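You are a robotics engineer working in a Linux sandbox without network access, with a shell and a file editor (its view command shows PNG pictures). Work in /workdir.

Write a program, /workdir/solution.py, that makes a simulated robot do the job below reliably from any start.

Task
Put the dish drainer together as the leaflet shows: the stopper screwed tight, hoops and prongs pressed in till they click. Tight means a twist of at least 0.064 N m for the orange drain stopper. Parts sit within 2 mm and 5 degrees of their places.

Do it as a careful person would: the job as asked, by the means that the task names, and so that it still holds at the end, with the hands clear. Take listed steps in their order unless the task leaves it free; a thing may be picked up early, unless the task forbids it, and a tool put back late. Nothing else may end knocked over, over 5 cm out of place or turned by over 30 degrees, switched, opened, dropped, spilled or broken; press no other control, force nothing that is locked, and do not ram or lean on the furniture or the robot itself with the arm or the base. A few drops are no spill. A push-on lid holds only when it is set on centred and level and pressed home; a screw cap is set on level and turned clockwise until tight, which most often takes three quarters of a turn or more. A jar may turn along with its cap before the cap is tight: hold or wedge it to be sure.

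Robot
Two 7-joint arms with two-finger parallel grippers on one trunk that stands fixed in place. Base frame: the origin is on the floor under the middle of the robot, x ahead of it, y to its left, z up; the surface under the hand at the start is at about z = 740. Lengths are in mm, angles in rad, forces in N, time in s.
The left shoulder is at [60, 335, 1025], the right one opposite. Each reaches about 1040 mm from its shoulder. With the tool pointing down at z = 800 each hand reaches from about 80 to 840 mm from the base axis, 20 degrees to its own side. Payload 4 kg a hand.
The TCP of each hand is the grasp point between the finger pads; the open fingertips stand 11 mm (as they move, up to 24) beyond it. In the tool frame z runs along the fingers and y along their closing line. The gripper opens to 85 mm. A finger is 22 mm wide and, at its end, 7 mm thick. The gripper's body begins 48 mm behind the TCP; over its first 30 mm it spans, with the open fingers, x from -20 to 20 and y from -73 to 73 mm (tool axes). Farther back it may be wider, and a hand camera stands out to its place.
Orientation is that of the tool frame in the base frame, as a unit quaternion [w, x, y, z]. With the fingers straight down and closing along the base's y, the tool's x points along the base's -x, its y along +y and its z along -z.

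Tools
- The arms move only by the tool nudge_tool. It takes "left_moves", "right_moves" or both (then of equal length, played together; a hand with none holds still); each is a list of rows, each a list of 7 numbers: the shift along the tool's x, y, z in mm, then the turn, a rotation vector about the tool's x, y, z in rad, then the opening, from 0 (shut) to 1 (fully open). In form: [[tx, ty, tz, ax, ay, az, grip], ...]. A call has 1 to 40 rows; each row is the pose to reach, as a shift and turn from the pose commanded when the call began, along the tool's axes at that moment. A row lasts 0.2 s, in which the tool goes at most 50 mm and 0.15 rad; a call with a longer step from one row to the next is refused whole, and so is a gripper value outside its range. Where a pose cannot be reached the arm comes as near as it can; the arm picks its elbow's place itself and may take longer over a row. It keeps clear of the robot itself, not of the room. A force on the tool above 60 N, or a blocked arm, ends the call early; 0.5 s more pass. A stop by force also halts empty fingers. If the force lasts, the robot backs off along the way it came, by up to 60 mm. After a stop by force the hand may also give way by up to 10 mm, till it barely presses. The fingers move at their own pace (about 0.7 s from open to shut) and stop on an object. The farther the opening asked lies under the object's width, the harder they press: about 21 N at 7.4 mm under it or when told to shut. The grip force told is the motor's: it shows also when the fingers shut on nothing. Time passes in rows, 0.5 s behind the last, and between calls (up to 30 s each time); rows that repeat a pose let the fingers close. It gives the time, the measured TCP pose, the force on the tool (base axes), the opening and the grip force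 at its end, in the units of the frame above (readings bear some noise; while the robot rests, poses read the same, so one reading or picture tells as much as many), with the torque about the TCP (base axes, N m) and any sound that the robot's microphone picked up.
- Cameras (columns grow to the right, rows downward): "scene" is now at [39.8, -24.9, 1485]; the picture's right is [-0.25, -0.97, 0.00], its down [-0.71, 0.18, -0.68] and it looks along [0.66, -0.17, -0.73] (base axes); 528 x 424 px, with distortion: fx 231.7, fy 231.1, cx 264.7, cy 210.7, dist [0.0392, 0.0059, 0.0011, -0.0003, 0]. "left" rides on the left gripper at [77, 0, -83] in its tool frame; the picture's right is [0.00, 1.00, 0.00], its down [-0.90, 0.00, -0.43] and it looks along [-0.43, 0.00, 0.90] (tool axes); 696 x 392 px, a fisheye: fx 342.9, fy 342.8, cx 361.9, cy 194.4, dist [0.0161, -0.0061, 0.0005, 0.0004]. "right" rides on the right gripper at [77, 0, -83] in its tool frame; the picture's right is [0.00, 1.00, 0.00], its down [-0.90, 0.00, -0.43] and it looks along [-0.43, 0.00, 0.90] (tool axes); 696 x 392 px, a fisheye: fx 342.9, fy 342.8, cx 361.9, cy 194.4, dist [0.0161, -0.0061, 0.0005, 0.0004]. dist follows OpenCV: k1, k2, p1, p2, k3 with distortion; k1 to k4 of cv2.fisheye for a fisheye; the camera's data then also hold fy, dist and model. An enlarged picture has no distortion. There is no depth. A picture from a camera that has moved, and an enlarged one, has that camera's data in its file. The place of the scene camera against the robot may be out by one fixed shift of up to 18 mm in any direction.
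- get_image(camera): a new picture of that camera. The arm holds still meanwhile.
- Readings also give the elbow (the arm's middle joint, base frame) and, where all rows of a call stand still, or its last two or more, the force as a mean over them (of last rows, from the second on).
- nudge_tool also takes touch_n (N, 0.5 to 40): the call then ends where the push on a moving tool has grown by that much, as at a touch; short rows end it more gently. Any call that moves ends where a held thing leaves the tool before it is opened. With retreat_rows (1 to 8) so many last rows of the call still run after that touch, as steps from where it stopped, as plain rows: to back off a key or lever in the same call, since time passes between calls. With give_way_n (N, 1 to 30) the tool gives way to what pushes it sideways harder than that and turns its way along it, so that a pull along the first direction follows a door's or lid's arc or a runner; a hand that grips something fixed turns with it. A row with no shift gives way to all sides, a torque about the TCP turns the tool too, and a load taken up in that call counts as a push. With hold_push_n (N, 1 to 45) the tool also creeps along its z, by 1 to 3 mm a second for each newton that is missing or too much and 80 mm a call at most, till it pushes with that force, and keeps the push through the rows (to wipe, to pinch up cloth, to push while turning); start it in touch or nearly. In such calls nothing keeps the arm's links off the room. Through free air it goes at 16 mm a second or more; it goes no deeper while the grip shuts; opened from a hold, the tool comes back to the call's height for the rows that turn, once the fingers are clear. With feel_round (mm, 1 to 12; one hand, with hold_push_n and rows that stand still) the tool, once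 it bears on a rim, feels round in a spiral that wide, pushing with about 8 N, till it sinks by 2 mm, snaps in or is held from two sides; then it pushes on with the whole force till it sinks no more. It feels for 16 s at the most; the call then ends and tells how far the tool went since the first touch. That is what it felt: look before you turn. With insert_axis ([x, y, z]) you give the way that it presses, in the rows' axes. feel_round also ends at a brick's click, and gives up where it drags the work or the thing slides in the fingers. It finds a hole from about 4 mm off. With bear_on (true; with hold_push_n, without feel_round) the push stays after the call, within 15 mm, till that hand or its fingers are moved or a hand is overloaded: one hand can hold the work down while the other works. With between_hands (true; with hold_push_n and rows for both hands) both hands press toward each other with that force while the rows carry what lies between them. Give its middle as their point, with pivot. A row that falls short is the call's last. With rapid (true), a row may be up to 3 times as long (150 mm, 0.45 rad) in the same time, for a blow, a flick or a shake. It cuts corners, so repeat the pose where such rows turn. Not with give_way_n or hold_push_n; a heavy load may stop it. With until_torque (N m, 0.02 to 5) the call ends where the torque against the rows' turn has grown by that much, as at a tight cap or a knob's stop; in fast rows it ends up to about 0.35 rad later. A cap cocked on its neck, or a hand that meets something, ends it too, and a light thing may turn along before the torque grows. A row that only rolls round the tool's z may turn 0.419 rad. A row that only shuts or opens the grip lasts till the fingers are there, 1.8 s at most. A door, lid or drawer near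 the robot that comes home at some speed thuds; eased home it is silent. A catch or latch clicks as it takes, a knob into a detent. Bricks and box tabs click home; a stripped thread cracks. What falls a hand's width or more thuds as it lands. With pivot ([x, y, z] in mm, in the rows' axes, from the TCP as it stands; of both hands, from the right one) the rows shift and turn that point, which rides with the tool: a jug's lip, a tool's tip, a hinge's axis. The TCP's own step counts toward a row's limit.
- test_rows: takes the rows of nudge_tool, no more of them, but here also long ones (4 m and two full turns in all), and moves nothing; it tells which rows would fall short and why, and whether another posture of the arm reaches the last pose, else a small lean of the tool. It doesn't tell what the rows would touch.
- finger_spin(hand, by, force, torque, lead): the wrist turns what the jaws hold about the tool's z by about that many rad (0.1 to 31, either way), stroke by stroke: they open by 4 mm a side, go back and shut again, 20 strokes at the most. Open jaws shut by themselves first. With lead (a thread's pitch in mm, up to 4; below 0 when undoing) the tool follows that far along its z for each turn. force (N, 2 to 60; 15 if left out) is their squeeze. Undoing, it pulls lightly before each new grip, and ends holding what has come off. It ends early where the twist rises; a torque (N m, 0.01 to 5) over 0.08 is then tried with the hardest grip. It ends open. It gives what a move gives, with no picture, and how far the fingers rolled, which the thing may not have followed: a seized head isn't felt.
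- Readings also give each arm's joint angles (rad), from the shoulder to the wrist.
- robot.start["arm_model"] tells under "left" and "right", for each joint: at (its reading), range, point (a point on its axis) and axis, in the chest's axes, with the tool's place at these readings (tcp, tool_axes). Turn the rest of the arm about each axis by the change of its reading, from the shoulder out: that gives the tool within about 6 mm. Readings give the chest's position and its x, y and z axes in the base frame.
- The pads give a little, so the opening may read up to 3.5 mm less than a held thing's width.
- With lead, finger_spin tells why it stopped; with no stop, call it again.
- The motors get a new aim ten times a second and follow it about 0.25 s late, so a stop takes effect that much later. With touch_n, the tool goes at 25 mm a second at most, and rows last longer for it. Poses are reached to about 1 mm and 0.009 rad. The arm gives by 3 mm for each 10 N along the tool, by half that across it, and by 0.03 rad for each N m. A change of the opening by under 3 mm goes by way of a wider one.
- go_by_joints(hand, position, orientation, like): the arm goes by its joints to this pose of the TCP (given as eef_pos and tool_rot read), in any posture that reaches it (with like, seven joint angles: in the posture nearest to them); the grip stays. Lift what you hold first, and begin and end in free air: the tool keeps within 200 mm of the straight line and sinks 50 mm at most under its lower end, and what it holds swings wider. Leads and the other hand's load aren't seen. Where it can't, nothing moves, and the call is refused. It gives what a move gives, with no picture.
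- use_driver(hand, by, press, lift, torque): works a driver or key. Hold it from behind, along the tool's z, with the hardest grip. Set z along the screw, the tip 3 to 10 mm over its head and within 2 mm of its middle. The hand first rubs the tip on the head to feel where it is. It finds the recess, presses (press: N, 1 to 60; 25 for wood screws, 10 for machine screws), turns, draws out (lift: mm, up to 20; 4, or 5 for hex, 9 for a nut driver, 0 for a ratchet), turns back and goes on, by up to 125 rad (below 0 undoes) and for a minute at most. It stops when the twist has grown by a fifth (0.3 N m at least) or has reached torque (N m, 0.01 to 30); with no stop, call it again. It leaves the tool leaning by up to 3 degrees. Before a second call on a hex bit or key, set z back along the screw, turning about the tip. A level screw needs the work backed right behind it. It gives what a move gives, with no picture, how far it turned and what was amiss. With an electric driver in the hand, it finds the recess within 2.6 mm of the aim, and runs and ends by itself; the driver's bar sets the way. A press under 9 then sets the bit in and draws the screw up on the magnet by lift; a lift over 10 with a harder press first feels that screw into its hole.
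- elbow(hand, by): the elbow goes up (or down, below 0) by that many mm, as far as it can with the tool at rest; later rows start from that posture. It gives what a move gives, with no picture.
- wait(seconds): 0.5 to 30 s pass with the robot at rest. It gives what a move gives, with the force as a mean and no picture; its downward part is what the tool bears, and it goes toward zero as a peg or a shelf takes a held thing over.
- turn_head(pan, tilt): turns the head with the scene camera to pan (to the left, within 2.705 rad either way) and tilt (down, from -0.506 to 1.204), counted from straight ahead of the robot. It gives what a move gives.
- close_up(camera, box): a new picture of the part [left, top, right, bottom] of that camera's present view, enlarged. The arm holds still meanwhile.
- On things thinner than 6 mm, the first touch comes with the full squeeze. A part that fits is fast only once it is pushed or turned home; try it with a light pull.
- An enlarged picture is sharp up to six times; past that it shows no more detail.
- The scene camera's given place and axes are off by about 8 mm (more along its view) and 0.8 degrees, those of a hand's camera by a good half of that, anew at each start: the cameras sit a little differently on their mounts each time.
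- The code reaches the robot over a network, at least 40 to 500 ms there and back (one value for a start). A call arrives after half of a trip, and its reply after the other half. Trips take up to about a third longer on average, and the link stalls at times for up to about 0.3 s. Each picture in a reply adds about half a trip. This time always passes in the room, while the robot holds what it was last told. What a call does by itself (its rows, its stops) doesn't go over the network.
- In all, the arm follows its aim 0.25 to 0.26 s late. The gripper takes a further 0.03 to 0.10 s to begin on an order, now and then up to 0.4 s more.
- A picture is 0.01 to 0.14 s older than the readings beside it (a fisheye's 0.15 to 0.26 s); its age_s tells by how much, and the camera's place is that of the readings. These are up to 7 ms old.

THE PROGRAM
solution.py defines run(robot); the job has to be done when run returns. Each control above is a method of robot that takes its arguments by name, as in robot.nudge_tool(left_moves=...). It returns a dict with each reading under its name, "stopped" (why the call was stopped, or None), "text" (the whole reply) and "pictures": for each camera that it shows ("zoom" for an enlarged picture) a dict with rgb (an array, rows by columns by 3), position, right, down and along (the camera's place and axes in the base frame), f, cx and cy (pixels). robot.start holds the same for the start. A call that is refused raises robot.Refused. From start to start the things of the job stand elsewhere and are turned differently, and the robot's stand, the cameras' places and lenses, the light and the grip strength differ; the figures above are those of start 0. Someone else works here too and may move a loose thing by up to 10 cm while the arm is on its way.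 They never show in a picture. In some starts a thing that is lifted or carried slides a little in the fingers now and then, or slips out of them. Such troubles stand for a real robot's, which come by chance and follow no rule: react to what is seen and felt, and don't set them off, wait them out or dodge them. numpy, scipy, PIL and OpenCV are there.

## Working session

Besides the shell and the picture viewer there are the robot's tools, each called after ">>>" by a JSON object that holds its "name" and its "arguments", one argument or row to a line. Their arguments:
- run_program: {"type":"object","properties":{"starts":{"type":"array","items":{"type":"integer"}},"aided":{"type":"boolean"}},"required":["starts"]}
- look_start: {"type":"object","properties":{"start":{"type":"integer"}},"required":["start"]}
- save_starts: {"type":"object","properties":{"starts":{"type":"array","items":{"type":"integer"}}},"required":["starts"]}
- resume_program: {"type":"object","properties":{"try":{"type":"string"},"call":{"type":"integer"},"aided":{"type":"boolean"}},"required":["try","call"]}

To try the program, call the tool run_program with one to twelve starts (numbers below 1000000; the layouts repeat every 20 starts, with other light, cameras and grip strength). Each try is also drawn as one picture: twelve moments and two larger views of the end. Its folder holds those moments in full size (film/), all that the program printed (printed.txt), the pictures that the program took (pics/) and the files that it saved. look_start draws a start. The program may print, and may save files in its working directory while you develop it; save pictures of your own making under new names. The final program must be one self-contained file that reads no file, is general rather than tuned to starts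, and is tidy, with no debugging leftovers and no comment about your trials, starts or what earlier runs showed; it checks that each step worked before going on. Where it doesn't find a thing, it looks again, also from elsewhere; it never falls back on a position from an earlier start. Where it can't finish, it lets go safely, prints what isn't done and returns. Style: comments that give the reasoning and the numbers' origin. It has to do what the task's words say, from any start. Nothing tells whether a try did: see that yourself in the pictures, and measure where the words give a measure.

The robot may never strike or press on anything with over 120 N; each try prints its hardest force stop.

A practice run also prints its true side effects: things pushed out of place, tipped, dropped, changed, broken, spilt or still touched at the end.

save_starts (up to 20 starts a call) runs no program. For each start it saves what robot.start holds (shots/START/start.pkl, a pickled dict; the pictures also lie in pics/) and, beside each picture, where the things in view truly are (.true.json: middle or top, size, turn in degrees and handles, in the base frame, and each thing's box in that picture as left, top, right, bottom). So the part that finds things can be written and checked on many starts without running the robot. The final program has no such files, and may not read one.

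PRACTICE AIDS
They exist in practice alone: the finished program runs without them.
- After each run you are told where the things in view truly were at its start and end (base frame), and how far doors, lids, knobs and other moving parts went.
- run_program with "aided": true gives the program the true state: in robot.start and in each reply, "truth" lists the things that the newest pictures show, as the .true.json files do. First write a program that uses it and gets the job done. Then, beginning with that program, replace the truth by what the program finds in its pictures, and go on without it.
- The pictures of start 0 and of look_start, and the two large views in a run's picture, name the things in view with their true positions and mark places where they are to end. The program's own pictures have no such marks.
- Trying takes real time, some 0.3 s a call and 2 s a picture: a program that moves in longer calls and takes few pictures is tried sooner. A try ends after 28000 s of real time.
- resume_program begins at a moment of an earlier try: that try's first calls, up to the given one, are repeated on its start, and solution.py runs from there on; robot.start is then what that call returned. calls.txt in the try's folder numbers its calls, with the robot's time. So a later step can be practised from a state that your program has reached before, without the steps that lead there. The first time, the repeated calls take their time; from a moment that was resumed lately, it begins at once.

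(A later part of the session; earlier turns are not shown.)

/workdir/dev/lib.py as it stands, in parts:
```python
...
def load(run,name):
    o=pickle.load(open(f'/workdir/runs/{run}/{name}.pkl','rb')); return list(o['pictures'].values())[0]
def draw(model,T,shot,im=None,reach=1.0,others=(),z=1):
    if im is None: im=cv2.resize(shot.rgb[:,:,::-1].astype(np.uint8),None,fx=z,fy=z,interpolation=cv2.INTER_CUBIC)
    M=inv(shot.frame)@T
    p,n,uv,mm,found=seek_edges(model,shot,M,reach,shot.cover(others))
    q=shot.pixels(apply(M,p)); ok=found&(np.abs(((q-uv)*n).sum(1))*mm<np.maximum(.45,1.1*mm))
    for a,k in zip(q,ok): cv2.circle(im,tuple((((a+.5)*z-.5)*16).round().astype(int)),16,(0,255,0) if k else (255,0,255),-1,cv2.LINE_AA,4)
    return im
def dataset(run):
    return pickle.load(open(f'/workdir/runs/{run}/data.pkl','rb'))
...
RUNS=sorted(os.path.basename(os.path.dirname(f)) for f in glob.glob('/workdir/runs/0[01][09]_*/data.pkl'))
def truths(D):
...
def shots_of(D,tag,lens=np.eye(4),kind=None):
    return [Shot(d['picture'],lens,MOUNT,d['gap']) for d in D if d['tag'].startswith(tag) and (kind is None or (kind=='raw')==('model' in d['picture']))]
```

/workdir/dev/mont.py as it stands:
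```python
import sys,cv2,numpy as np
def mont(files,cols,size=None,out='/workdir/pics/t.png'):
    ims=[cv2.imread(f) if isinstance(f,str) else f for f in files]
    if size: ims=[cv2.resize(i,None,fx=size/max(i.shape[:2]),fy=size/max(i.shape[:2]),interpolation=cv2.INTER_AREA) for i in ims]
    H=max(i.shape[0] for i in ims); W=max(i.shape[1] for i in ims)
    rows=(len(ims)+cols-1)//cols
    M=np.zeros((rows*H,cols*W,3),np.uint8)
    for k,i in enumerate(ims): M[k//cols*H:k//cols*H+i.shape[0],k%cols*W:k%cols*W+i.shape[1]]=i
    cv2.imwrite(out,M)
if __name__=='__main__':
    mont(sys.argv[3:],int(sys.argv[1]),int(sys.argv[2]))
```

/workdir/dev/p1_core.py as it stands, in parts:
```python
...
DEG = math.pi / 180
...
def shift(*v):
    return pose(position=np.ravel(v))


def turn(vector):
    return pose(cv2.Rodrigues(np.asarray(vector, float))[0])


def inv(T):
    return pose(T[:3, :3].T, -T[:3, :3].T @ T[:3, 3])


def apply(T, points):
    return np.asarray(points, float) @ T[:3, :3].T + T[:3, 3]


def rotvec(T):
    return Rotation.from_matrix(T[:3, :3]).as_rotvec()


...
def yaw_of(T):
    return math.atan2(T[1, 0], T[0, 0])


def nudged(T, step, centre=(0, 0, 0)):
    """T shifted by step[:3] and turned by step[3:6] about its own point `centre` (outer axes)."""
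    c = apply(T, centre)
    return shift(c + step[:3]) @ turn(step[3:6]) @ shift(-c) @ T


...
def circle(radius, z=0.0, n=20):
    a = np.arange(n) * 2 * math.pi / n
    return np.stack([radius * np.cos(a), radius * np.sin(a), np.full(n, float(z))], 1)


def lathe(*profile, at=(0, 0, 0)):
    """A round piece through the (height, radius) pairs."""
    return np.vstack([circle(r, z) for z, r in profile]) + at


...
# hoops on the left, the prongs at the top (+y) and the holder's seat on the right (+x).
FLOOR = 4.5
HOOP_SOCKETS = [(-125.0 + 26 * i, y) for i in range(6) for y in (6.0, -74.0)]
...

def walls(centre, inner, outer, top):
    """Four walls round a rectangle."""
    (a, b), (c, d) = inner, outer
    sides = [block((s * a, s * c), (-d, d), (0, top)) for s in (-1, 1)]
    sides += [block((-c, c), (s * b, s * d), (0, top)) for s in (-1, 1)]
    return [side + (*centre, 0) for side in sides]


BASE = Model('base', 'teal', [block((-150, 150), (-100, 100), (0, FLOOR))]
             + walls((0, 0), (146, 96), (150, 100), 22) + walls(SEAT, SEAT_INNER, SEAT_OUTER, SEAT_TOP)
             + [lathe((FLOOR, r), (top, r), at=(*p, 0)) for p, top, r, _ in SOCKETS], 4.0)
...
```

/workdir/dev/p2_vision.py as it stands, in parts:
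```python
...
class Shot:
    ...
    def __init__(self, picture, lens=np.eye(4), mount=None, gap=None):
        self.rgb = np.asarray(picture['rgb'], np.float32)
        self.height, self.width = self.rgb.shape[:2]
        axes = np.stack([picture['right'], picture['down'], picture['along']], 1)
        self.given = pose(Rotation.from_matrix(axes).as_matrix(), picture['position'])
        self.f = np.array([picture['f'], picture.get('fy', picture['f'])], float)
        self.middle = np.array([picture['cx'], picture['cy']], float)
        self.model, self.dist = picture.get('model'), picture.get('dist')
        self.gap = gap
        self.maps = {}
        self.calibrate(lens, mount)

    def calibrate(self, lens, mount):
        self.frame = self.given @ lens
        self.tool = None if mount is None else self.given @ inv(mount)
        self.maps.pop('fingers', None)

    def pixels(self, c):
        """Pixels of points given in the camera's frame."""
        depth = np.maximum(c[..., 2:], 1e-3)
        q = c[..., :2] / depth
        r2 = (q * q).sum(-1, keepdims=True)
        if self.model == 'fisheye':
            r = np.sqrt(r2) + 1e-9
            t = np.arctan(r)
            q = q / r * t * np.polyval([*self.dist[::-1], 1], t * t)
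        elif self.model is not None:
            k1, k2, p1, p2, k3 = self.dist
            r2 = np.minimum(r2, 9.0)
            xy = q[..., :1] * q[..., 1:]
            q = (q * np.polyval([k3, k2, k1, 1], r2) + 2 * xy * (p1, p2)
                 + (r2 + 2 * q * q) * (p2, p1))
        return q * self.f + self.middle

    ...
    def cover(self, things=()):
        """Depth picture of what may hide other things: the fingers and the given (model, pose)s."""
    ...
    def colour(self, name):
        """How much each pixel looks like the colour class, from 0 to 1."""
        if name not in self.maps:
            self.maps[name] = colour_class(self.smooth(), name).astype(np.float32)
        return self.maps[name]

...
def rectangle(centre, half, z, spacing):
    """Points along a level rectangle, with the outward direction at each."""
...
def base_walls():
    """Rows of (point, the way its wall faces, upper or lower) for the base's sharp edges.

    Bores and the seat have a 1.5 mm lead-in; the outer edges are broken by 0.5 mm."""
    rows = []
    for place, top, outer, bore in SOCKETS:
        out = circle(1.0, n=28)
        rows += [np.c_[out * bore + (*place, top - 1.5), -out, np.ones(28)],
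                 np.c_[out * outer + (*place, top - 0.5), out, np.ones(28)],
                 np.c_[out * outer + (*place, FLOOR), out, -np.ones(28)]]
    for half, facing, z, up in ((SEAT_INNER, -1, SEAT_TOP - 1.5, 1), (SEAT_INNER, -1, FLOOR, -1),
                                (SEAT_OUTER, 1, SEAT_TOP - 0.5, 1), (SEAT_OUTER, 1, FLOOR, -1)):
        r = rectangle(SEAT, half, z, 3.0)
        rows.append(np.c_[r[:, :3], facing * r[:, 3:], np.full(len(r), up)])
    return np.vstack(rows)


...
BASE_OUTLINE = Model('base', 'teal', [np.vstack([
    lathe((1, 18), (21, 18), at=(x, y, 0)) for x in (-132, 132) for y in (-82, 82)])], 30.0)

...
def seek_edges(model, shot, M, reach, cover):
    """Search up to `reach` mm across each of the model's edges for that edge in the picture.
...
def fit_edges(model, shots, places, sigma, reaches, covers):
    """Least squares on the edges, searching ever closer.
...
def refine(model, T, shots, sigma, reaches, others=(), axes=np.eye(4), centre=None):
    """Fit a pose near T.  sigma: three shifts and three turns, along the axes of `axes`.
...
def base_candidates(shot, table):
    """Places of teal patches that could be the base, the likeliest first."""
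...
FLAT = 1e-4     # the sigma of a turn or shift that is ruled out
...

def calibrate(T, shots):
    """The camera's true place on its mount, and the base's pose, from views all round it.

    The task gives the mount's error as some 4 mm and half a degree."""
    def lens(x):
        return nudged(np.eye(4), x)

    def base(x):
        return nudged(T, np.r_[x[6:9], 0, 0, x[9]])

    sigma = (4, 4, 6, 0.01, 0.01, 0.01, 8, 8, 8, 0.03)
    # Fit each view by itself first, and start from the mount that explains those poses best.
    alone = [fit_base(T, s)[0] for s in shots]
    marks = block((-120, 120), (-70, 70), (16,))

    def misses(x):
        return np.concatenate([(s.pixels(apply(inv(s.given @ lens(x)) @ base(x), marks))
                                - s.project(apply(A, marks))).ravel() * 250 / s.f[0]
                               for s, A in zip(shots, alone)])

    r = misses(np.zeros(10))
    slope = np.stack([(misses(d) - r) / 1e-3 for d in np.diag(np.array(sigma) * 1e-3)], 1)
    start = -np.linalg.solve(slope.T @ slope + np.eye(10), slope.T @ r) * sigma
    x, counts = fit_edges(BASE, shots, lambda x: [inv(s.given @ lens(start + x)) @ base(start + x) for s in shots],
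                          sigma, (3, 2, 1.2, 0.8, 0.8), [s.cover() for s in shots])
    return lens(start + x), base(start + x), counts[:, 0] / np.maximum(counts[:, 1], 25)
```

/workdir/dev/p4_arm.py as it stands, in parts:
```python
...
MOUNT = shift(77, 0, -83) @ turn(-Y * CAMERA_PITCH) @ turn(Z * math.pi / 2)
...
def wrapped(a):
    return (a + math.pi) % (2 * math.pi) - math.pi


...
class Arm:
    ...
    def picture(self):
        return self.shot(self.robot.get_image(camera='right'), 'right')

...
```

```bash
cd /workdir/dev && cat > t3.py <<'E'
from lib import *
import lib
G=lib.__dict__
P=dict(hx=-125,hy0=5,hy1=-75,py=65,px0=111,px1=37,dx=43,dy=-45,sx=108,sy=-35,floor=4.5,
  hb=3.75,hbz=14.5,ho=6.7,hoz=15.5,hf=6.7,pb=6.25,pbz=16.5,po=9.8,poz=17.5,pf=9.8,db=6.5,dbz=14.5,do=12.2,doz=15,df=12.2,
  si0=24.4,si1=40.4,siz=16,sf0=24.4,sf1=40.4,so0=27.6,so1=43.6,soz=18,sg0=27.6,sg1=43.6)
def walls_(p):
    rows=[];out=circle(1.0,n=28);lab=[]
    S=[((p['hx']+26*i,y),'h') for i in range(6) for y in (p['hy0'],p['hy1'])]+[((x,p['py']),'p') for x in (-p['px0'],-p['px1'],p['px1'],p['px0'])]+[((p['dx'],p['dy']),'d')]
    for place,k in S:
        rows+=[np.c_[out*p[k+'b']+(*place,p[k+'bz']),-out,np.ones(28)],np.c_[out*p[k+'o']+(*place,p[k+'oz']),out,np.ones(28)],np.c_[out*p[k+'f']+(*place,p['floor']),out,-np.ones(28)]]
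        lab+=[k+'b']*28+[k+'o']*28+[k+'f']*28
    for k,facing,z,up in (('si',-1,p['siz'],1),('sf',-1,p['floor'],-1),('so',1,p['soz'],1),('sg',1,p['floor'],-1)):
        r=rectangle((0,0),(24,40),z,3.0); r[:,:2]+=r[:,3:5]*(p[k+'0']-24,p[k+'1']-40)+(p['sx'],p['sy'])
        rows.append(np.c_[r[:,:3],facing*r[:,3:],np.full(len(r),up)]); lab+=[k]*len(r)
    return np.vstack(rows),np.array(lab)
sets=[]
for run in RUNS:
    D=dataset(run); tb=truths(D)['teal drainer base'][0]
    T=shift(*tb['centre'][:2],740)@turn(Z*tb['yaw']*DEG)
    sets.append((run,T,shots_of(D,'cal',kind='zoom')+shots_of(D,'over')+shots_of(D,'cal2',kind='raw')))
keys=list(P)
for it in range(4):
    W,lab=walls_(P); G['BASE_WALLS']=W
    dW=np.stack([(walls_({**P,k:P[k]+.01})[0]-W)[:,:3]/.01 for k in keys],-1)
    A=np.eye(len(keys))*5; b=np.zeros(len(keys)); stats={}; res={}
    for run,T,S in sets:
        for s in S: s.calibrate(np.eye(4),MOUNT)
        L,B,q=calibrate(T,S); res[run]=(L,B); sc=[]
        for s in S:
            s.calibrate(L,MOUNT)
            B1,_=refine(BASE,B,[s],(1,1,FLAT,FLAT,FLAT,.01),(1,1)); sc.append((B1-B)[:2,3])
        if it in(0,3): print(run,np.round(L[:3,3],1),np.round(rotvec(L),4),np.round((inv(T)@B)[:3,3],1),np.round((B-T)[:2,3],1),np.round(q,2),np.round(np.linalg.norm(sc,axis=1),2))
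        Js=[];rs=[]
        for s in S[:5]:
            M=inv(s.frame)@B; p,n,uv,mm,f=seek_edges(BASE,s,M,1.5,s.cover())
            from scipy.spatial import cKDTree
            idx=cKDTree(W[:,:3]).query(p)[1]
            r=((s.pixels(apply(M,p))-uv)*n).sum(1)*mm
            g=np.stack([((s.pixels(apply(M,p+.01*e))-s.pixels(apply(M,p)))*n).sum(1)*mm/.01 for e in np.eye(3)],1)
            J=np.einsum('ij,ijk->ik',g,dW[idx]); w=f/(1+(r/.5)**2)**2
            Js.append(np.c_[J,g,np.cross(p,g)[:,2]/100]*np.sqrt(w)[:,None]); rs.append(r*np.sqrt(w))
            for l,x,ff in zip(lab[idx],r,f): stats.setdefault(l,[]).append(x if ff else np.nan)
        J=np.vstack(Js); r=np.concatenate(rs); N=J[:,-4:]; J=J[:,:-4]; J=J-N@np.linalg.lstsq(N,J,rcond=None)[0]
        A+=J.T@J; b+=J.T@r
    d=-np.linalg.solve(A,b)
    for k,x in zip(keys,d): P[k]+=x
    if it in(0,3): print({k:(round(np.isfinite(v).mean(),2),round(np.nanmedian(np.abs(v)),2)) for k,v in stats.items()})
print({k:round(v,2) for k,v in P.items()})
pickle.dump(res,open('cal.pkl','wb'))
E
python3 t3.py 2>&1 | sed 's/np.float64//g; s/np.str_//g'
```

```text
009_start0 [-2.  -1.8  3.6] [-0.0093  0.0013 -0.0094] [ 0.6 -0.6  0.8] [0.8 0.3] [0.95 0.95 0.96 0.98 0.89 0.9  0.9 ] [0.07 0.03 0.12 0.04 0.23 0.61 0.37]
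009_start11 [ -37.6    2.7 -133.4] [-0.1423  0.0462  0.2568] [ 23.1 -19.6  52.9] [-13.2  27.3] [0.04 0.06 0.1  0.08 0.12 0.11 0.14] [0.26 0.04 0.18 0.26 0.17 0.1  0.14]
009_start12 [-0.2 -2.6 -2. ] [0.0035 0.0001 0.0006] [ 0.5 -0.9  0.9] [-0.8 -0.6] [0.91 0.56 0.92 0.9  0.87 0.89 0.87] [0.03 0.81 0.14 0.32 0.29 0.54 0.54]
009_start5 [-3.1  3.3  2.9] [-0.0061 -0.003   0.0032] [ 0.9 -0.5  1.4] [-0.9  0.6] [0.96 0.98 0.91 1.   0.96 0.89 0.85] [0.12 0.04 0.12 0.1  0.12 0.51 0.69]
010_start101 [-3.1 -5.3 -1.4] [ 0.0004 -0.001   0.0013] [0.1 0.3 0.8] [-0.3  0.2] [0.91 0.95 0.94 0.98 0.89 0.87 0.91] [0.14 0.06 0.26 0.09 0.21 0.67 0.52]
010_start103 [1.8 0.2 6.5] [-0.0005  0.001   0.0118] [-0.9 -0.5  0.9] [ 0.5 -1. ] [0.94 0.98 0.98 0.99 0.92 0.65 0.89] [0.11 0.02 0.15 0.04 0.03 0.48 0.33]
010_start104 [ 3.  -0.7 -2.1] [-0.0031  0.0013 -0.0048] [-1.  -0.6  0.9] [ 0.6 -1.1] [0.9  0.96 0.98 0.98 0.91 0.9  0.88] [0.21 0.14 0.2  0.18 0.13 0.4  0.46]
010_start108 [ 5.5 -2.2  5.8] [ 0.0046 -0.0061  0.007 ] [-0.6  0.1  1.1] [-0.5  0.3] [0.92 0.93 0.98 0.94 0.91 0.86 0.9 ] [0.16 0.04 0.08 0.13 0.15 0.52 0.49]
010_start110 [ -6.4   2.2 -12.8] [-0.0068  0.0186 -0.0026] [ 0.6 -0.2  4.7] [-0.5  0.3] [0.86 0.27 0.89 0.23 0.12 0.85 0.84] [0.21 1.74 0.12 1.71 2.7  0.26 0.48]
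010_start117 [-1.3 -1.  -0.4] [-0.0018  0.0082 -0.0013] [1.  2.2 0.6] [-2.2  1. ] [0.9  0.94 0.97 0.97 0.85 0.73 0.75] [0.06 0.04 0.11 0.04 0.37 0.93 0.88]
010_start118 [-4.6 -1.1 -7.4] [-0.0055 -0.0072 -0.0007] [ 0.5 -1.   1.2] [ 0.6 -1. ] [0.9  0.91 0.97 0.96 0.9  0.72 0.88] [0.25 0.2  0.25 0.05 0.18 1.6  0.34]
010_start119 [ 3.9  1.8 10.7] [0.0019 0.0004 0.0017] [ 0.7 -0.2  1.1] [-0.7  0.3] [0.96 0.96 0.92 1.   0.94 0.8  0.84] [0.06 0.16 0.1  0.05 0.06 0.72 0.41]
{('hb'): ((0.91), (0.09)), ('ho'): ((0.91), (0.13)), ('hf'): ((0.9), (0.1)), ('pb'): ((0.91), (0.12)), ('po'): ((0.92), (0.19)), ('pf'): ((0.9), (0.14)), ('db'): ((0.91), (0.46)), ('do'): ((0.87), (1.03)), ('df'): ((0.91), (0.34)), ('si'): ((0.92), (0.14)), ('sf'): ((0.87), (0.17)), ('so'): ((0.92), (0.63)), ('sg'): ((0.89), (0.15))}
009_start0 [-1.9 -1.6  3.5] [-0.0086  0.001  -0.0086] [ 0.6 -0.6  0.8] [0.8 0.4] [1.   1.   0.97 1.   0.96 0.9  0.92] [0.06 0.02 0.13 0.05 0.21 0.94 0.41]
009_start11 [ -37.1    4.  -134.9] [-0.1408  0.0466  0.2535] [ 23.3 -19.4  54. ] [-13.4  27.2] [0.04 0.05 0.09 0.09 0.1  0.11 0.13] [0.11 0.24 0.14 0.29 0.25 0.12 0.16]
009_start12 [ 0.1 -2.3 -2. ] [ 0.0042 -0.0008  0.002 ] [ 0.4 -0.9  0.8] [-0.8 -0.6] [0.98 0.57 0.97 0.97 0.92 0.88 0.92] [0.05 0.83 0.2  0.25 0.31 0.69 0.56]
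009_start5 [-2.8  3.4  3. ] [-0.0058 -0.004   0.004 ] [ 0.9 -0.6  1.3] [-0.9  0.6] [0.98 1.   0.97 1.   1.   0.88 0.86] [0.1  0.03 0.16 0.12 0.09 0.54 0.71]
010_start101 [-3.  -5.  -1.4] [ 0.0014 -0.0014  0.0015] [0.1 0.4 0.8] [-0.3  0.2] [0.96 1.   0.96 0.99 0.96 0.87 0.91] [0.13 0.05 0.28 0.11 0.23 0.92 0.56]
010_start103 [2.  0.2 6.5] [-0.0002  0.0003  0.0125] [-0.9 -0.6  0.8] [ 0.5 -0.9] [0.99 1.   0.99 1.   0.99 0.65 0.92] [0.11 0.03 0.12 0.04 0.08 0.53 0.42]
010_start104 [ 3.1 -0.6 -2.1] [-0.0027  0.0009 -0.004 ] [-1.  -0.7  0.8] [ 0.7 -1. ] [0.96 1.   0.99 1.   0.98 0.9  0.9 ] [0.21 0.17 0.16 0.16 0.1  0.56 0.57]
010_start108 [ 5.6 -2.   5.8] [ 0.0054 -0.0065  0.0073] [-0.6  0.2  1. ] [-0.5  0.4] [0.99 1.   1.   0.99 0.99 0.86 0.9 ] [0.2  0.02 0.12 0.09 0.16 0.73 0.47]
010_start110 [ -4.    0.9 -10.9] [-0.0087  0.0131 -0.0006] [0.1 0.4 2.5] [-0.2 -0.4] [0.5  0.84 0.94 0.22 0.44 0.86 0.9 ] [0.68 0.37 0.17 1.07 0.9  0.15 0.58]
010_start117 [-1.2 -0.4 -0.4] [ 0.0002  0.008  -0.002 ] [1.  2.1 0.6] [-2.1  1. ] [0.96 1.   0.97 0.99 0.94 0.62 0.77] [0.03 0.07 0.07 0.09 0.32 1.43 0.91]
010_start118 [-4.5 -1.  -7.4] [-0.0051 -0.0077 -0.0003] [ 0.6 -1.   1. ] [ 0.6 -0.9] [0.99 0.99 1.   1.   0.99 0.69 0.9 ] [0.22 0.19 0.24 0.06 0.21 1.69 0.42]
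010_start119 [ 3.9  1.9 10.7] [0.0025 0.0002 0.0022] [ 0.7 -0.3  1. ] [-0.7  0.3] [0.99 0.99 0.98 1.   0.98 0.8  0.88] [0.02 0.14 0.16 0.08 0.06 0.92 0.56]
{('hb'): ((0.93), (0.09)), ('ho'): ((0.93), (0.1)), ('hf'): ((0.91), (0.1)), ('pb'): ((0.93), (0.1)), ('po'): ((0.94), (0.12)), ('pf'): ((0.91), (0.12)), ('db'): ((0.93), (0.11)), ('do'): ((0.94), (0.11)), ('df'): ((0.93), (0.09)), ('si'): ((0.94), (0.11)), ('sf'): ((0.88), (0.12)), ('so'): ((0.95), (0.1)), ('sg'): ((0.92), (0.12))}
{'hx': (-125.0), 'hy0': (5.0), 'hy1': (-75.0), 'py': (64.99), 'px0': (111.02), 'px1': (37.01), 'dx': (43.0), 'dy': (-45.01), 'sx': (108.02), 'sy': (-34.99), 'floor': (4.48), 'hb': (3.72), 'hbz': (14.64), 'ho': (6.38), 'hoz': (15.05), 'hf': (6.63), 'pb': (6.19), 'pbz': (16.59), 'po': (9.39), 'poz': (17.15), 'pf': (9.67), 'db': (6.44), 'dbz': (15.7), 'do': (11.54), 'doz': (16.06), 'df': (11.85), 'si0': (24.55), 'si1': (40.59), 'siz': (15.6), 'sf0': (24.57), 'sf1': (40.64), 'so0': (27.67), 'so1': (43.66), 'soz': (16.71), 'sg0': (27.64), 'sg1': (43.68)}
```

```bash
cd /workdir/dev && python3 - <<'E'
s=open('p1_core.py').read()
a=s.index("FLOOR = 4.5"); b=s.index("def walls(")
s=s[:a]+'''FLOOR = 3.6
HOOP_SOCKETS = [(-125.0 + 26 * i, y) for i in range(6) for y in (5.0, -75.0)]
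PRONG_SOCKETS = [(x, 65.0) for x in (-111.0, -37.0, 37.0, 111.0)]
DRAIN = (43.0, -45.0)
SEAT = (108.0, -35.0)
HOOP_TOP, PRONG_TOP, DRAIN_TOP, SEAT_TOP = 15.2, 17.2, 16.2, 16.6
# Each socket: its place, the height of its top, its outer radius and its bore's radius.
SOCKETS = ([(p, HOOP_TOP, 6.65, 3.72) for p in HOOP_SOCKETS]
           + [(p, PRONG_TOP, 9.67, 6.2) for p in PRONG_SOCKETS] + [(DRAIN, DRAIN_TOP, 11.85, 6.45)])
SEAT_INNER, SEAT_OUTER = (24.55, 40.6), (27.65, 43.65)


'''+s[b:]
open('p1_core.py','w').write(s)
s=open('p2_vision.py').read()
s=s.replace("np.c_[out * outer + (*place, top - 0.5), out, np.ones(28)]","np.c_[out * (outer - 0.3) + (*place, top - 1), out, np.ones(28)]")
s=s.replace("(SEAT_INNER, -1, SEAT_TOP - 1.5, 1)","(SEAT_INNER, -1, SEAT_TOP - 1.9, 1)").replace("(SEAT_OUTER, 1, SEAT_TOP - 0.5, 1)","(SEAT_OUTER, 1, SEAT_TOP - 0.8, 1)")
s=s.replace("Bores and the seat have a 1.5 mm lead-in; the outer edges are broken by 0.5 mm.","Bores and the seat have a lead-in of 1.5 to 2 mm; the outer edges are rounded by 1 mm.")
open('p2_vision.py','w').write(s)
E
cat > t4.py <<'E'
from lib import *
cal=pickle.load(open('cal.pkl','rb'))
for run in RUNS:
    if run in('009_start11',): continue
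    D=dataset(run); L,B=cal[run]; B=shift(0,0,.9)@B
    S=shots_of(D,'cal')+shots_of(D,'over')+shots_of(D,'stopper',kind='raw')+shots_of(D,'sur1')
    class P:
        def __init__(s,shot): s.s=shot
    # free: lens 6, base 4, raw pixel offset 2, scale 1, via camera tweaks
    sigma=np.array((4,4,6,.01,.01,.01,8,8,8,.03,.003,.003,.005))
    raw=[s.model is not None for s in S]
    def places(x):
        out=[]
        for s,r in zip(S,raw):
            M=inv(s.given@L@nudged(np.eye(4),x))@nudged(B,np.r_[x[6:9],0,0,x[9]])
            K=np.eye(4); K[0,0]=K[1,1]=1+x[12]
            if r: K[0,2]=x[10]; K[1,2]=x[11]
            out.append(K@M)
        return out
    x,c=fit_edges(BASE,S,places,sigma,(3,2,1,1),[s.cover() for s in S])
    print(run,'px',np.round(x[10:12]*343,2),'scale',round(x[12],4),np.round(x[:3],1),np.round(x[6:9],1),np.round(c[:,0]/np.maximum(c[:,1],1),2))
E
python3 t4.py
```

```text
009_start0 px [-0.6  -0.34] scale -0.001 [0.4 0.3 0.3] [0. 0. 0.] [0.98 1.   0.99 1.   0.93 0.96 0.98 1.   0.97 0.97 0.93 0.95 0.94]
009_start12 px [-0.5  -0.55] scale 0.0016 [-0.2  0.2 -0.4] [-0.  -0.  -0.1] [0.98 0.97 0.99 0.62 0.97 0.97 0.91 0.97 0.89 0.91 0.89 1.   0.95]
009_start5 px [-0.41 -0.64] scale -0.0002 [-0.5  0.4  0.1] [-0.  0. -0.] [0.98 0.98 0.99 1.   0.96 0.97 0.98 1.   0.97 1.   0.91 0.99 0.94]
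010_start101 px [-0.45 -0.66] scale -0.0014 [0.2 0.4 0.4] [-0.  0.  0.] [0.97 0.96 0.98 1.   0.93 0.95 0.96 0.99 0.95 0.97 0.87 0.94 0.94]
010_start103 px [-0.59 -0.58] scale 0.0018 [-0.2  0.1 -0.5] [-0. -0. -0.] [0.97 0.99 0.97 1.   0.9  0.99 0.96 1.   0.95 0.99 0.62 0.98 0.95]
010_start104 px [-0.52 -0.62] scale 0.0009 [ 0.3  0.7 -0.1] [ 0.  0. -0.] [0.95 0.96 0.99 1.   0.92 0.99 0.97 1.   0.97 0.98 0.91 0.99 0.96]
010_start108 px [-0.47 -0.57] scale -0.0009 [-0.1  0.3  0.3] [-0.  0.  0.] [0.99 0.99 0.99 1.   0.95 1.   0.96 0.99 0.98 1.   0.88 0.92 0.98]
010_start110 px [-0.35 -0.54] scale 0.0016 [ 0.8 -0.6  0.1] [ 0.4  0.  -1.5] [0.98 0.99 0.99 1.   0.96 0.98 0.98 1.   0.95 0.98 0.86 1.   0.94]
010_start117 px [-0.46 -0.8 ] scale -0.0046 [-0.3  0.2  1.3] [-0.1  0.1  0.1] [0.9  0.95 0.97 0.99 0.92 0.97 0.98 0.98 0.92 0.95 0.76 0.67 0.93]
010_start118 px [-0.63 -0.72] scale -0.0025 [-0.   0.1  0.7] [-0.  0.  0.] [0.99 0.99 0.98 0.99 0.89 0.99 0.96 1.   0.98 0.99 0.86 0.84 0.96]
010_start119 px [-0.48 -0.61] scale 0.0002 [0.1 0.4 0. ] [ 0. -0. -0.] [0.98 0.99 0.99 1.   0.94 0.97 0.98 1.   0.99 0.98 0.89 0.   0.95]
```

```bash
cd /workdir/dev && python3 - <<'E'
s=open('p2_vision.py').read()
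s=s.replace("""        self.middle = np.array([picture['cx'], picture['cy']], float)
        self.model, self.dist = picture.get('model'), picture.get('dist')
""","""        self.fisheye = picture['dist'] if picture.get('model') == 'fisheye' else None
        # A fisheye picture's centre is counted from the first pixel's corner, not its middle.
        self.middle = np.array([picture['cx'], picture['cy']]) - 0.5 * (self.fisheye is not None)
""")
a=s.index("        depth = np.maximum(c[..., 2:], 1e-3)"); b=s.index("        return q * self.f + self.middle")
s=s[:a]+"""        q = c[..., :2] / np.maximum(c[..., 2:], 1e-3)
        if self.fisheye is not None:
            r = np.linalg.norm(q, axis=-1, keepdims=True) + 1e-9
            t = np.arctan(r)
            q = q / r * t * np.polyval([*self.fisheye[::-1], 1], t * t)
"""+s[b:]
open('p2_vision.py','w').write(s)
E
cat > t5.py <<'E'
from lib import *
cal=pickle.load(open('cal.pkl','rb'))
ims=[]
for run,k in [('009_start12',1),('010_start110',3),('010_start110',4)]:
    D=dataset(run); L,B=cal[run]; B=B.copy(); B[2,3]=740
    s=shots_of(D,f'cal{k}',L,'zoom')[0]
    im=draw(BASE,B,s); ims.append(draw(BASE_OUTLINE,B,s,im))
    ims.append(np.repeat((np.dstack([s.colour('teal')]*3)*255).astype(np.uint8),1,0))
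mont(ims[::2]+ims[1::2],3,600)
E
python3 t5.py
```

```text
(no output)
```

View /workdir/pics/t.png

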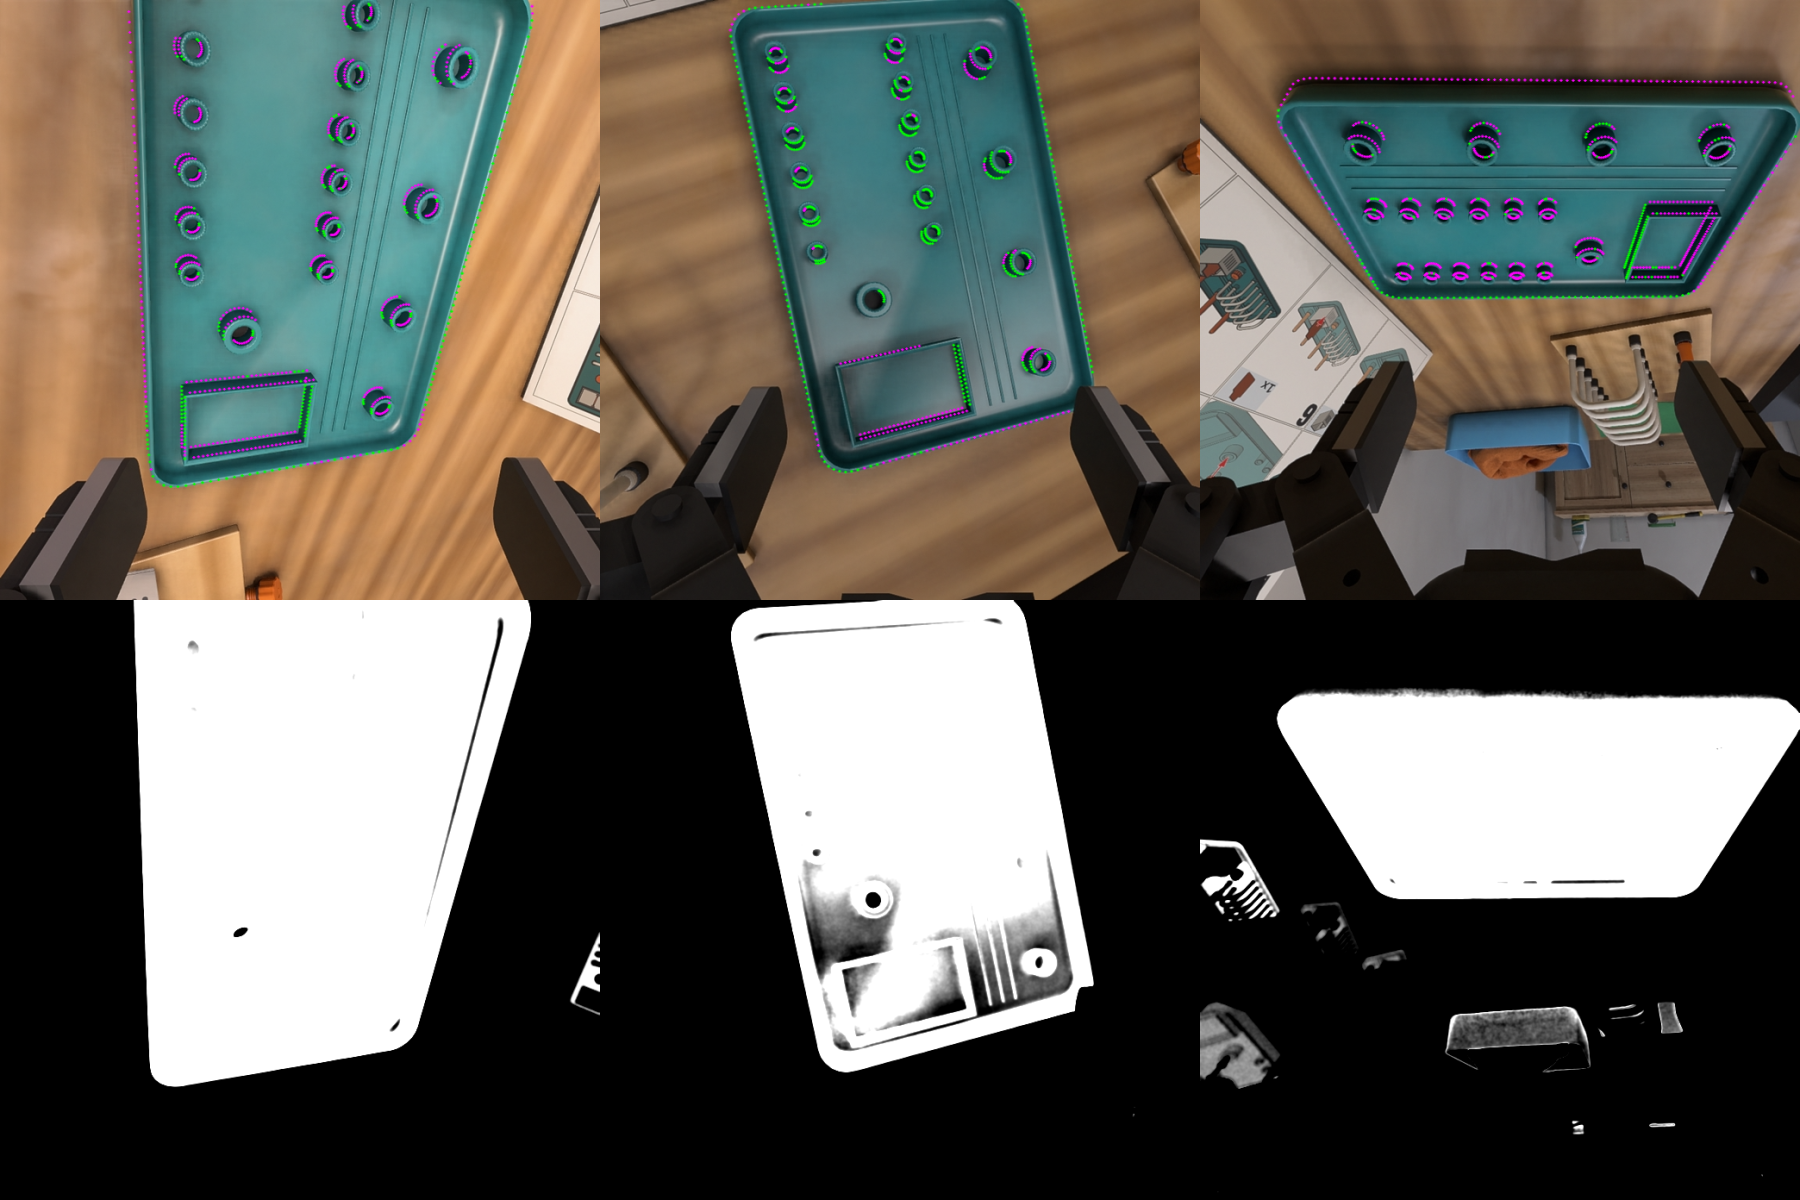

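```bash
cd /workdir/dev && python3 - <<'E'
s=open('p2_vision.py').read()
s=s.replace("lathe((1, 18), (21, 18), at=(x, y, 0))","lathe((1, 11), (9, 16), (21.3, 17.7), at=(x, y, 0))")
a=s.index("def calibrate(T, shots):")
s=s[:a]+'''def calibrate(T, shots):
    """The camera's true place on its mount, and the base's pose, from views all round it.

    The task gives the mount's error as some 5 mm and half a degree.  Also returns, for each
    view, the share of the base's edges that agree."""
    covers = [s.cover() for s in shots]

    def fit(model, lens, T, spread, reaches):
        def both(x):
            return nudged(lens, x), nudged(T, np.r_[x[6:9], 0, 0, x[9]])

        def places(x):
            L, B = both(x)
            return [inv(s.given @ L) @ B for s in shots]

        sigma = (4, 4, 6, 0.01, 0.01, 0.01, spread, spread, 2, spread / 150)
        x, counts = fit_edges(model, shots, places, sigma, reaches, covers)
        return (*both(x), counts[:, 0] / np.maximum(counts[:, 1], 25))

    lens, T, _ = fit(BASE_OUTLINE, np.eye(4), T, 20, (25, 15, 8, 4, 2))
    return max((fit(BASE, lens, T @ turn(Z * a), 4, (3, 2, 1.2, 0.8, 0.8)) for a in (0, math.pi)),
               key=lambda result: result[2].mean())
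'''
open('p2_vision.py','w').write(s)
E
cat > t6.py <<'E'
from lib import *
res={}; dd=[]
for run in RUNS:
    D=dataset(run); tb=truths(D)['teal drainer base'][0]
    for a,b in zip(D,D[1:]):
        if a['tag']==b['tag']:
            d=np.linalg.norm(a['picture']['position']-b['picture']['position']); dd.append(d)
            if d>.25: print('   moved',a['tag'],round(d,2))
    t=time.time(); over=shots_of(D,'over')[0]; C=base_candidates(over,740)
    T=C[0]
    for sel in (shots_of(D,'cal',kind='zoom')+[over]+shots_of(D,'sur'), shots_of(D,'cal',kind='raw')+[over]+shots_of(D,'sur')):
        L,B,q=calibrate(T,sel)
        print(run,np.round(T[:2,3]-tb['centre'][:2]),np.round(L[:3,3],1),np.round(rotvec(L),4),np.round(B[:3,3]-tb['centre']+[0,0,11],1),round(wrapped(yaw_of(B)-tb['yaw']*DEG)/DEG,2),np.round(q,2),round(time.time()-t,1))
        res.setdefault(run,(L,B))
print(np.percentile(dd,[50,80,90,95]))
pickle.dump(res,open('cal.pkl','wb'))
E
python3 t6.py
```

```text
009_start0 [2. 3.] [-1.5 -1.2  3.6] [-0.0074 -0.0007 -0.0074] [0.8 0.4 1.7] -0.1 [1.   1.   0.97 1.   0.97 0.93 0.   0.94 0.92 0.99] 0.5
009_start0 [2. 3.] [-1.5 -1.7  3.7] [-0.0082 -0.0008 -0.0068] [1.  0.2 1.4] -0.16 [0.98 0.98 0.93 0.98 0.97 0.93 0.   0.94 0.96 0.99] 0.9
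009_start11 [ 16. -10.] [-0.4  1.7 -4.7] [-0.0099  0.0035 -0.0014] [0.1 0.1 1.7] -0.22 [0.98 1.   0.99 1.   0.99 0.89 0.   0.93 0.   0.99] 0.4
009_start11 [ 16. -10.] [-0.3  1.8 -4.8] [-0.0096  0.0032 -0.0018] [-0.1  0.2  1.6] -0.2 [0.98 0.96 0.96 0.98 0.98 0.89 0.   0.94 0.   0.99] 0.8
   moved cal1 0.37
009_start12 [ 6. -1.] [ 0.2 -2.2 -1.9] [ 0.005  -0.0009 -0.0008] [-0.8 -0.6  1.7] -0.37 [0.97 0.59 0.97 0.97 0.92 0.89 0.   0.93 0.96 0.99] 0.4
009_start12 [ 6. -1.] [ 0.2 -2.2 -2. ] [ 0.0051 -0.001  -0.0008] [-0.9 -0.6  1.5] -0.35 [0.98 0.99 0.97 0.93 0.88 0.89 0.   0.94 1.   0.99] 0.8
009_start5 [42.  5.] [-4.9  5.9  1.6] [-0.0049 -0.0002  0.0026] [26.3 -0.1  4.7] -0.29 [0.59 0.11 0.12 0.11 0.58 0.64 0.   0.27 0.01 0.58] 0.4
009_start5 [42.  5.] [-1.   2.7 -5.5] [-0.006  -0.0115 -0.0002] [20.   1.1 -0.5] -0.45 [0.08 0.11 0.1  0.1  0.13 0.3  0.   0.18 0.07 0.09] 0.8
010_start101 [10.  2.] [-2.7 -4.7 -1.3] [ 0.0025 -0.0023  0.0015] [-0.3  0.2  1.7] 0.13 [0.96 1.   0.96 0.99 0.97 0.87 0.   0.94 0.96 1.  ] 0.4
010_start101 [10.  2.] [-2.5 -4.6 -1.5] [ 0.0027 -0.0033  0.001 ] [-0.5  0.3  1.4] 0.12 [0.97 0.98 0.91 0.97 0.97 0.87 0.   0.95 0.96 1.  ] 0.8
010_start103 [ 7. -5.] [2.  0.3 6.5] [0.0001 0.0005 0.0111] [ 0.5 -0.9  1.7] 0.42 [0.99 1.   0.99 1.   0.99 0.63 0.   0.95 0.84 1.  ] 0.4
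010_start103 [ 7. -5.] [2.3 0.6 6.2] [ 0.0008 -0.0004  0.0102] [ 0.3 -1.   1.5] 0.42 [0.97 0.97 0.91 0.97 0.99 0.59 0.   0.95 0.92 0.99] 0.8
   moved cal4 0.37
   moved hoop 1.21
010_start104 [ 2. -5.] [ 3.4 -0.1 -2. ] [-0.0009 -0.0001 -0.0049] [ 0.7 -1.   1.7] -0.12 [0.96 1.   0.99 1.   0.98 0.9  0.   0.97 0.8  0.99] 0.4
010_start104 [ 2. -5.] [ 3.6 -0.  -2. ] [-0.0006 -0.0006 -0.0051] [ 0.7 -1.   1.4] -0.11 [0.95 0.99 0.92 0.98 0.97 0.91 0.   0.97 0.8  1.  ] 0.8
010_start108 [ 4. -6.] [ 5.5 -1.8  5.9] [ 0.0061 -0.0063  0.0068] [-0.5  0.4  1.9] -0.41 [0.99 1.   1.   0.99 1.   0.88 0.   0.98 0.4  1.  ] 0.4
010_start108 [ 4. -6.] [ 5.6 -1.8  5.6] [ 0.0058 -0.0066  0.0066] [-0.6  0.5  1.9] -0.4 [0.99 0.99 0.95 0.96 0.99 0.88 0.   0.98 0.44 1.  ] 0.8
010_start110 [-1. -2.] [ -2.7   0.1 -10.2] [-0.0082  0.0095 -0.001 ] [ 0.2 -0.4  1.9] -0.48 [0.99 1.   0.98 1.   0.98 0.86 0.   0.92 0.   1.  ] 0.4
010_start110 [-1. -2.] [ -2.7   0.3 -10.5] [-0.0075  0.009  -0.0018] [ 0.1 -0.4  1.8] -0.4 [0.98 0.99 0.96 0.98 0.93 0.86 0.   0.94 0.   1.  ] 0.8
   moved cal2 0.3
010_start117 [-1. -2.] [-1.5 -0.1 -0.4] [ 0.0012  0.0095 -0.0038] [-2.2  1.   1.5] -0.43 [0.96 1.   0.97 0.99 0.95 0.72 0.   0.91 1.   0.95] 0.4
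010_start117 [-1. -2.] [-1.6 -0.1 -0.5] [ 0.0011  0.0088 -0.0038] [-2.5  1.4  1.2] -0.44 [0.96 0.97 0.93 0.98 0.9  0.78 0.   0.92 1.   1.  ] 0.8
010_start118 [4. 6.] [-4.6 -1.1 -7.4] [-0.0052 -0.0073 -0.0011] [ 0.6 -1.   1.9] 0.11 [0.99 0.99 0.99 1.   0.99 0.86 0.   0.97 0.92 0.99] 0.4
010_start118 [4. 6.] [-4.4 -1.2 -7.4] [-0.0056 -0.0077 -0.0015] [ 0.5 -1.   1.7] 0.1 [0.98 0.98 0.91 0.97 0.98 0.85 0.   0.97 0.92 0.99] 0.8
010_start119 [ 1. -2.] [ 4.2  2.2 10.8] [ 0.0036 -0.0006  0.0017] [-0.7  0.3  1.9] -0.22 [0.99 1.   0.97 1.   0.98 0.85 0.   0.94 0.92 0.99] 0.4
010_start119 [ 1. -2.] [ 4.2  2.3 10.5] [ 0.0037 -0.001   0.0011] [-0.8  0.3  1.9] -0.17 [0.98 0.98 0.95 0.98 0.97 0.86 0.   0.96 0.92 1.  ] 0.8
[0.14142136 0.2236068  0.2236068  0.24494897]
```

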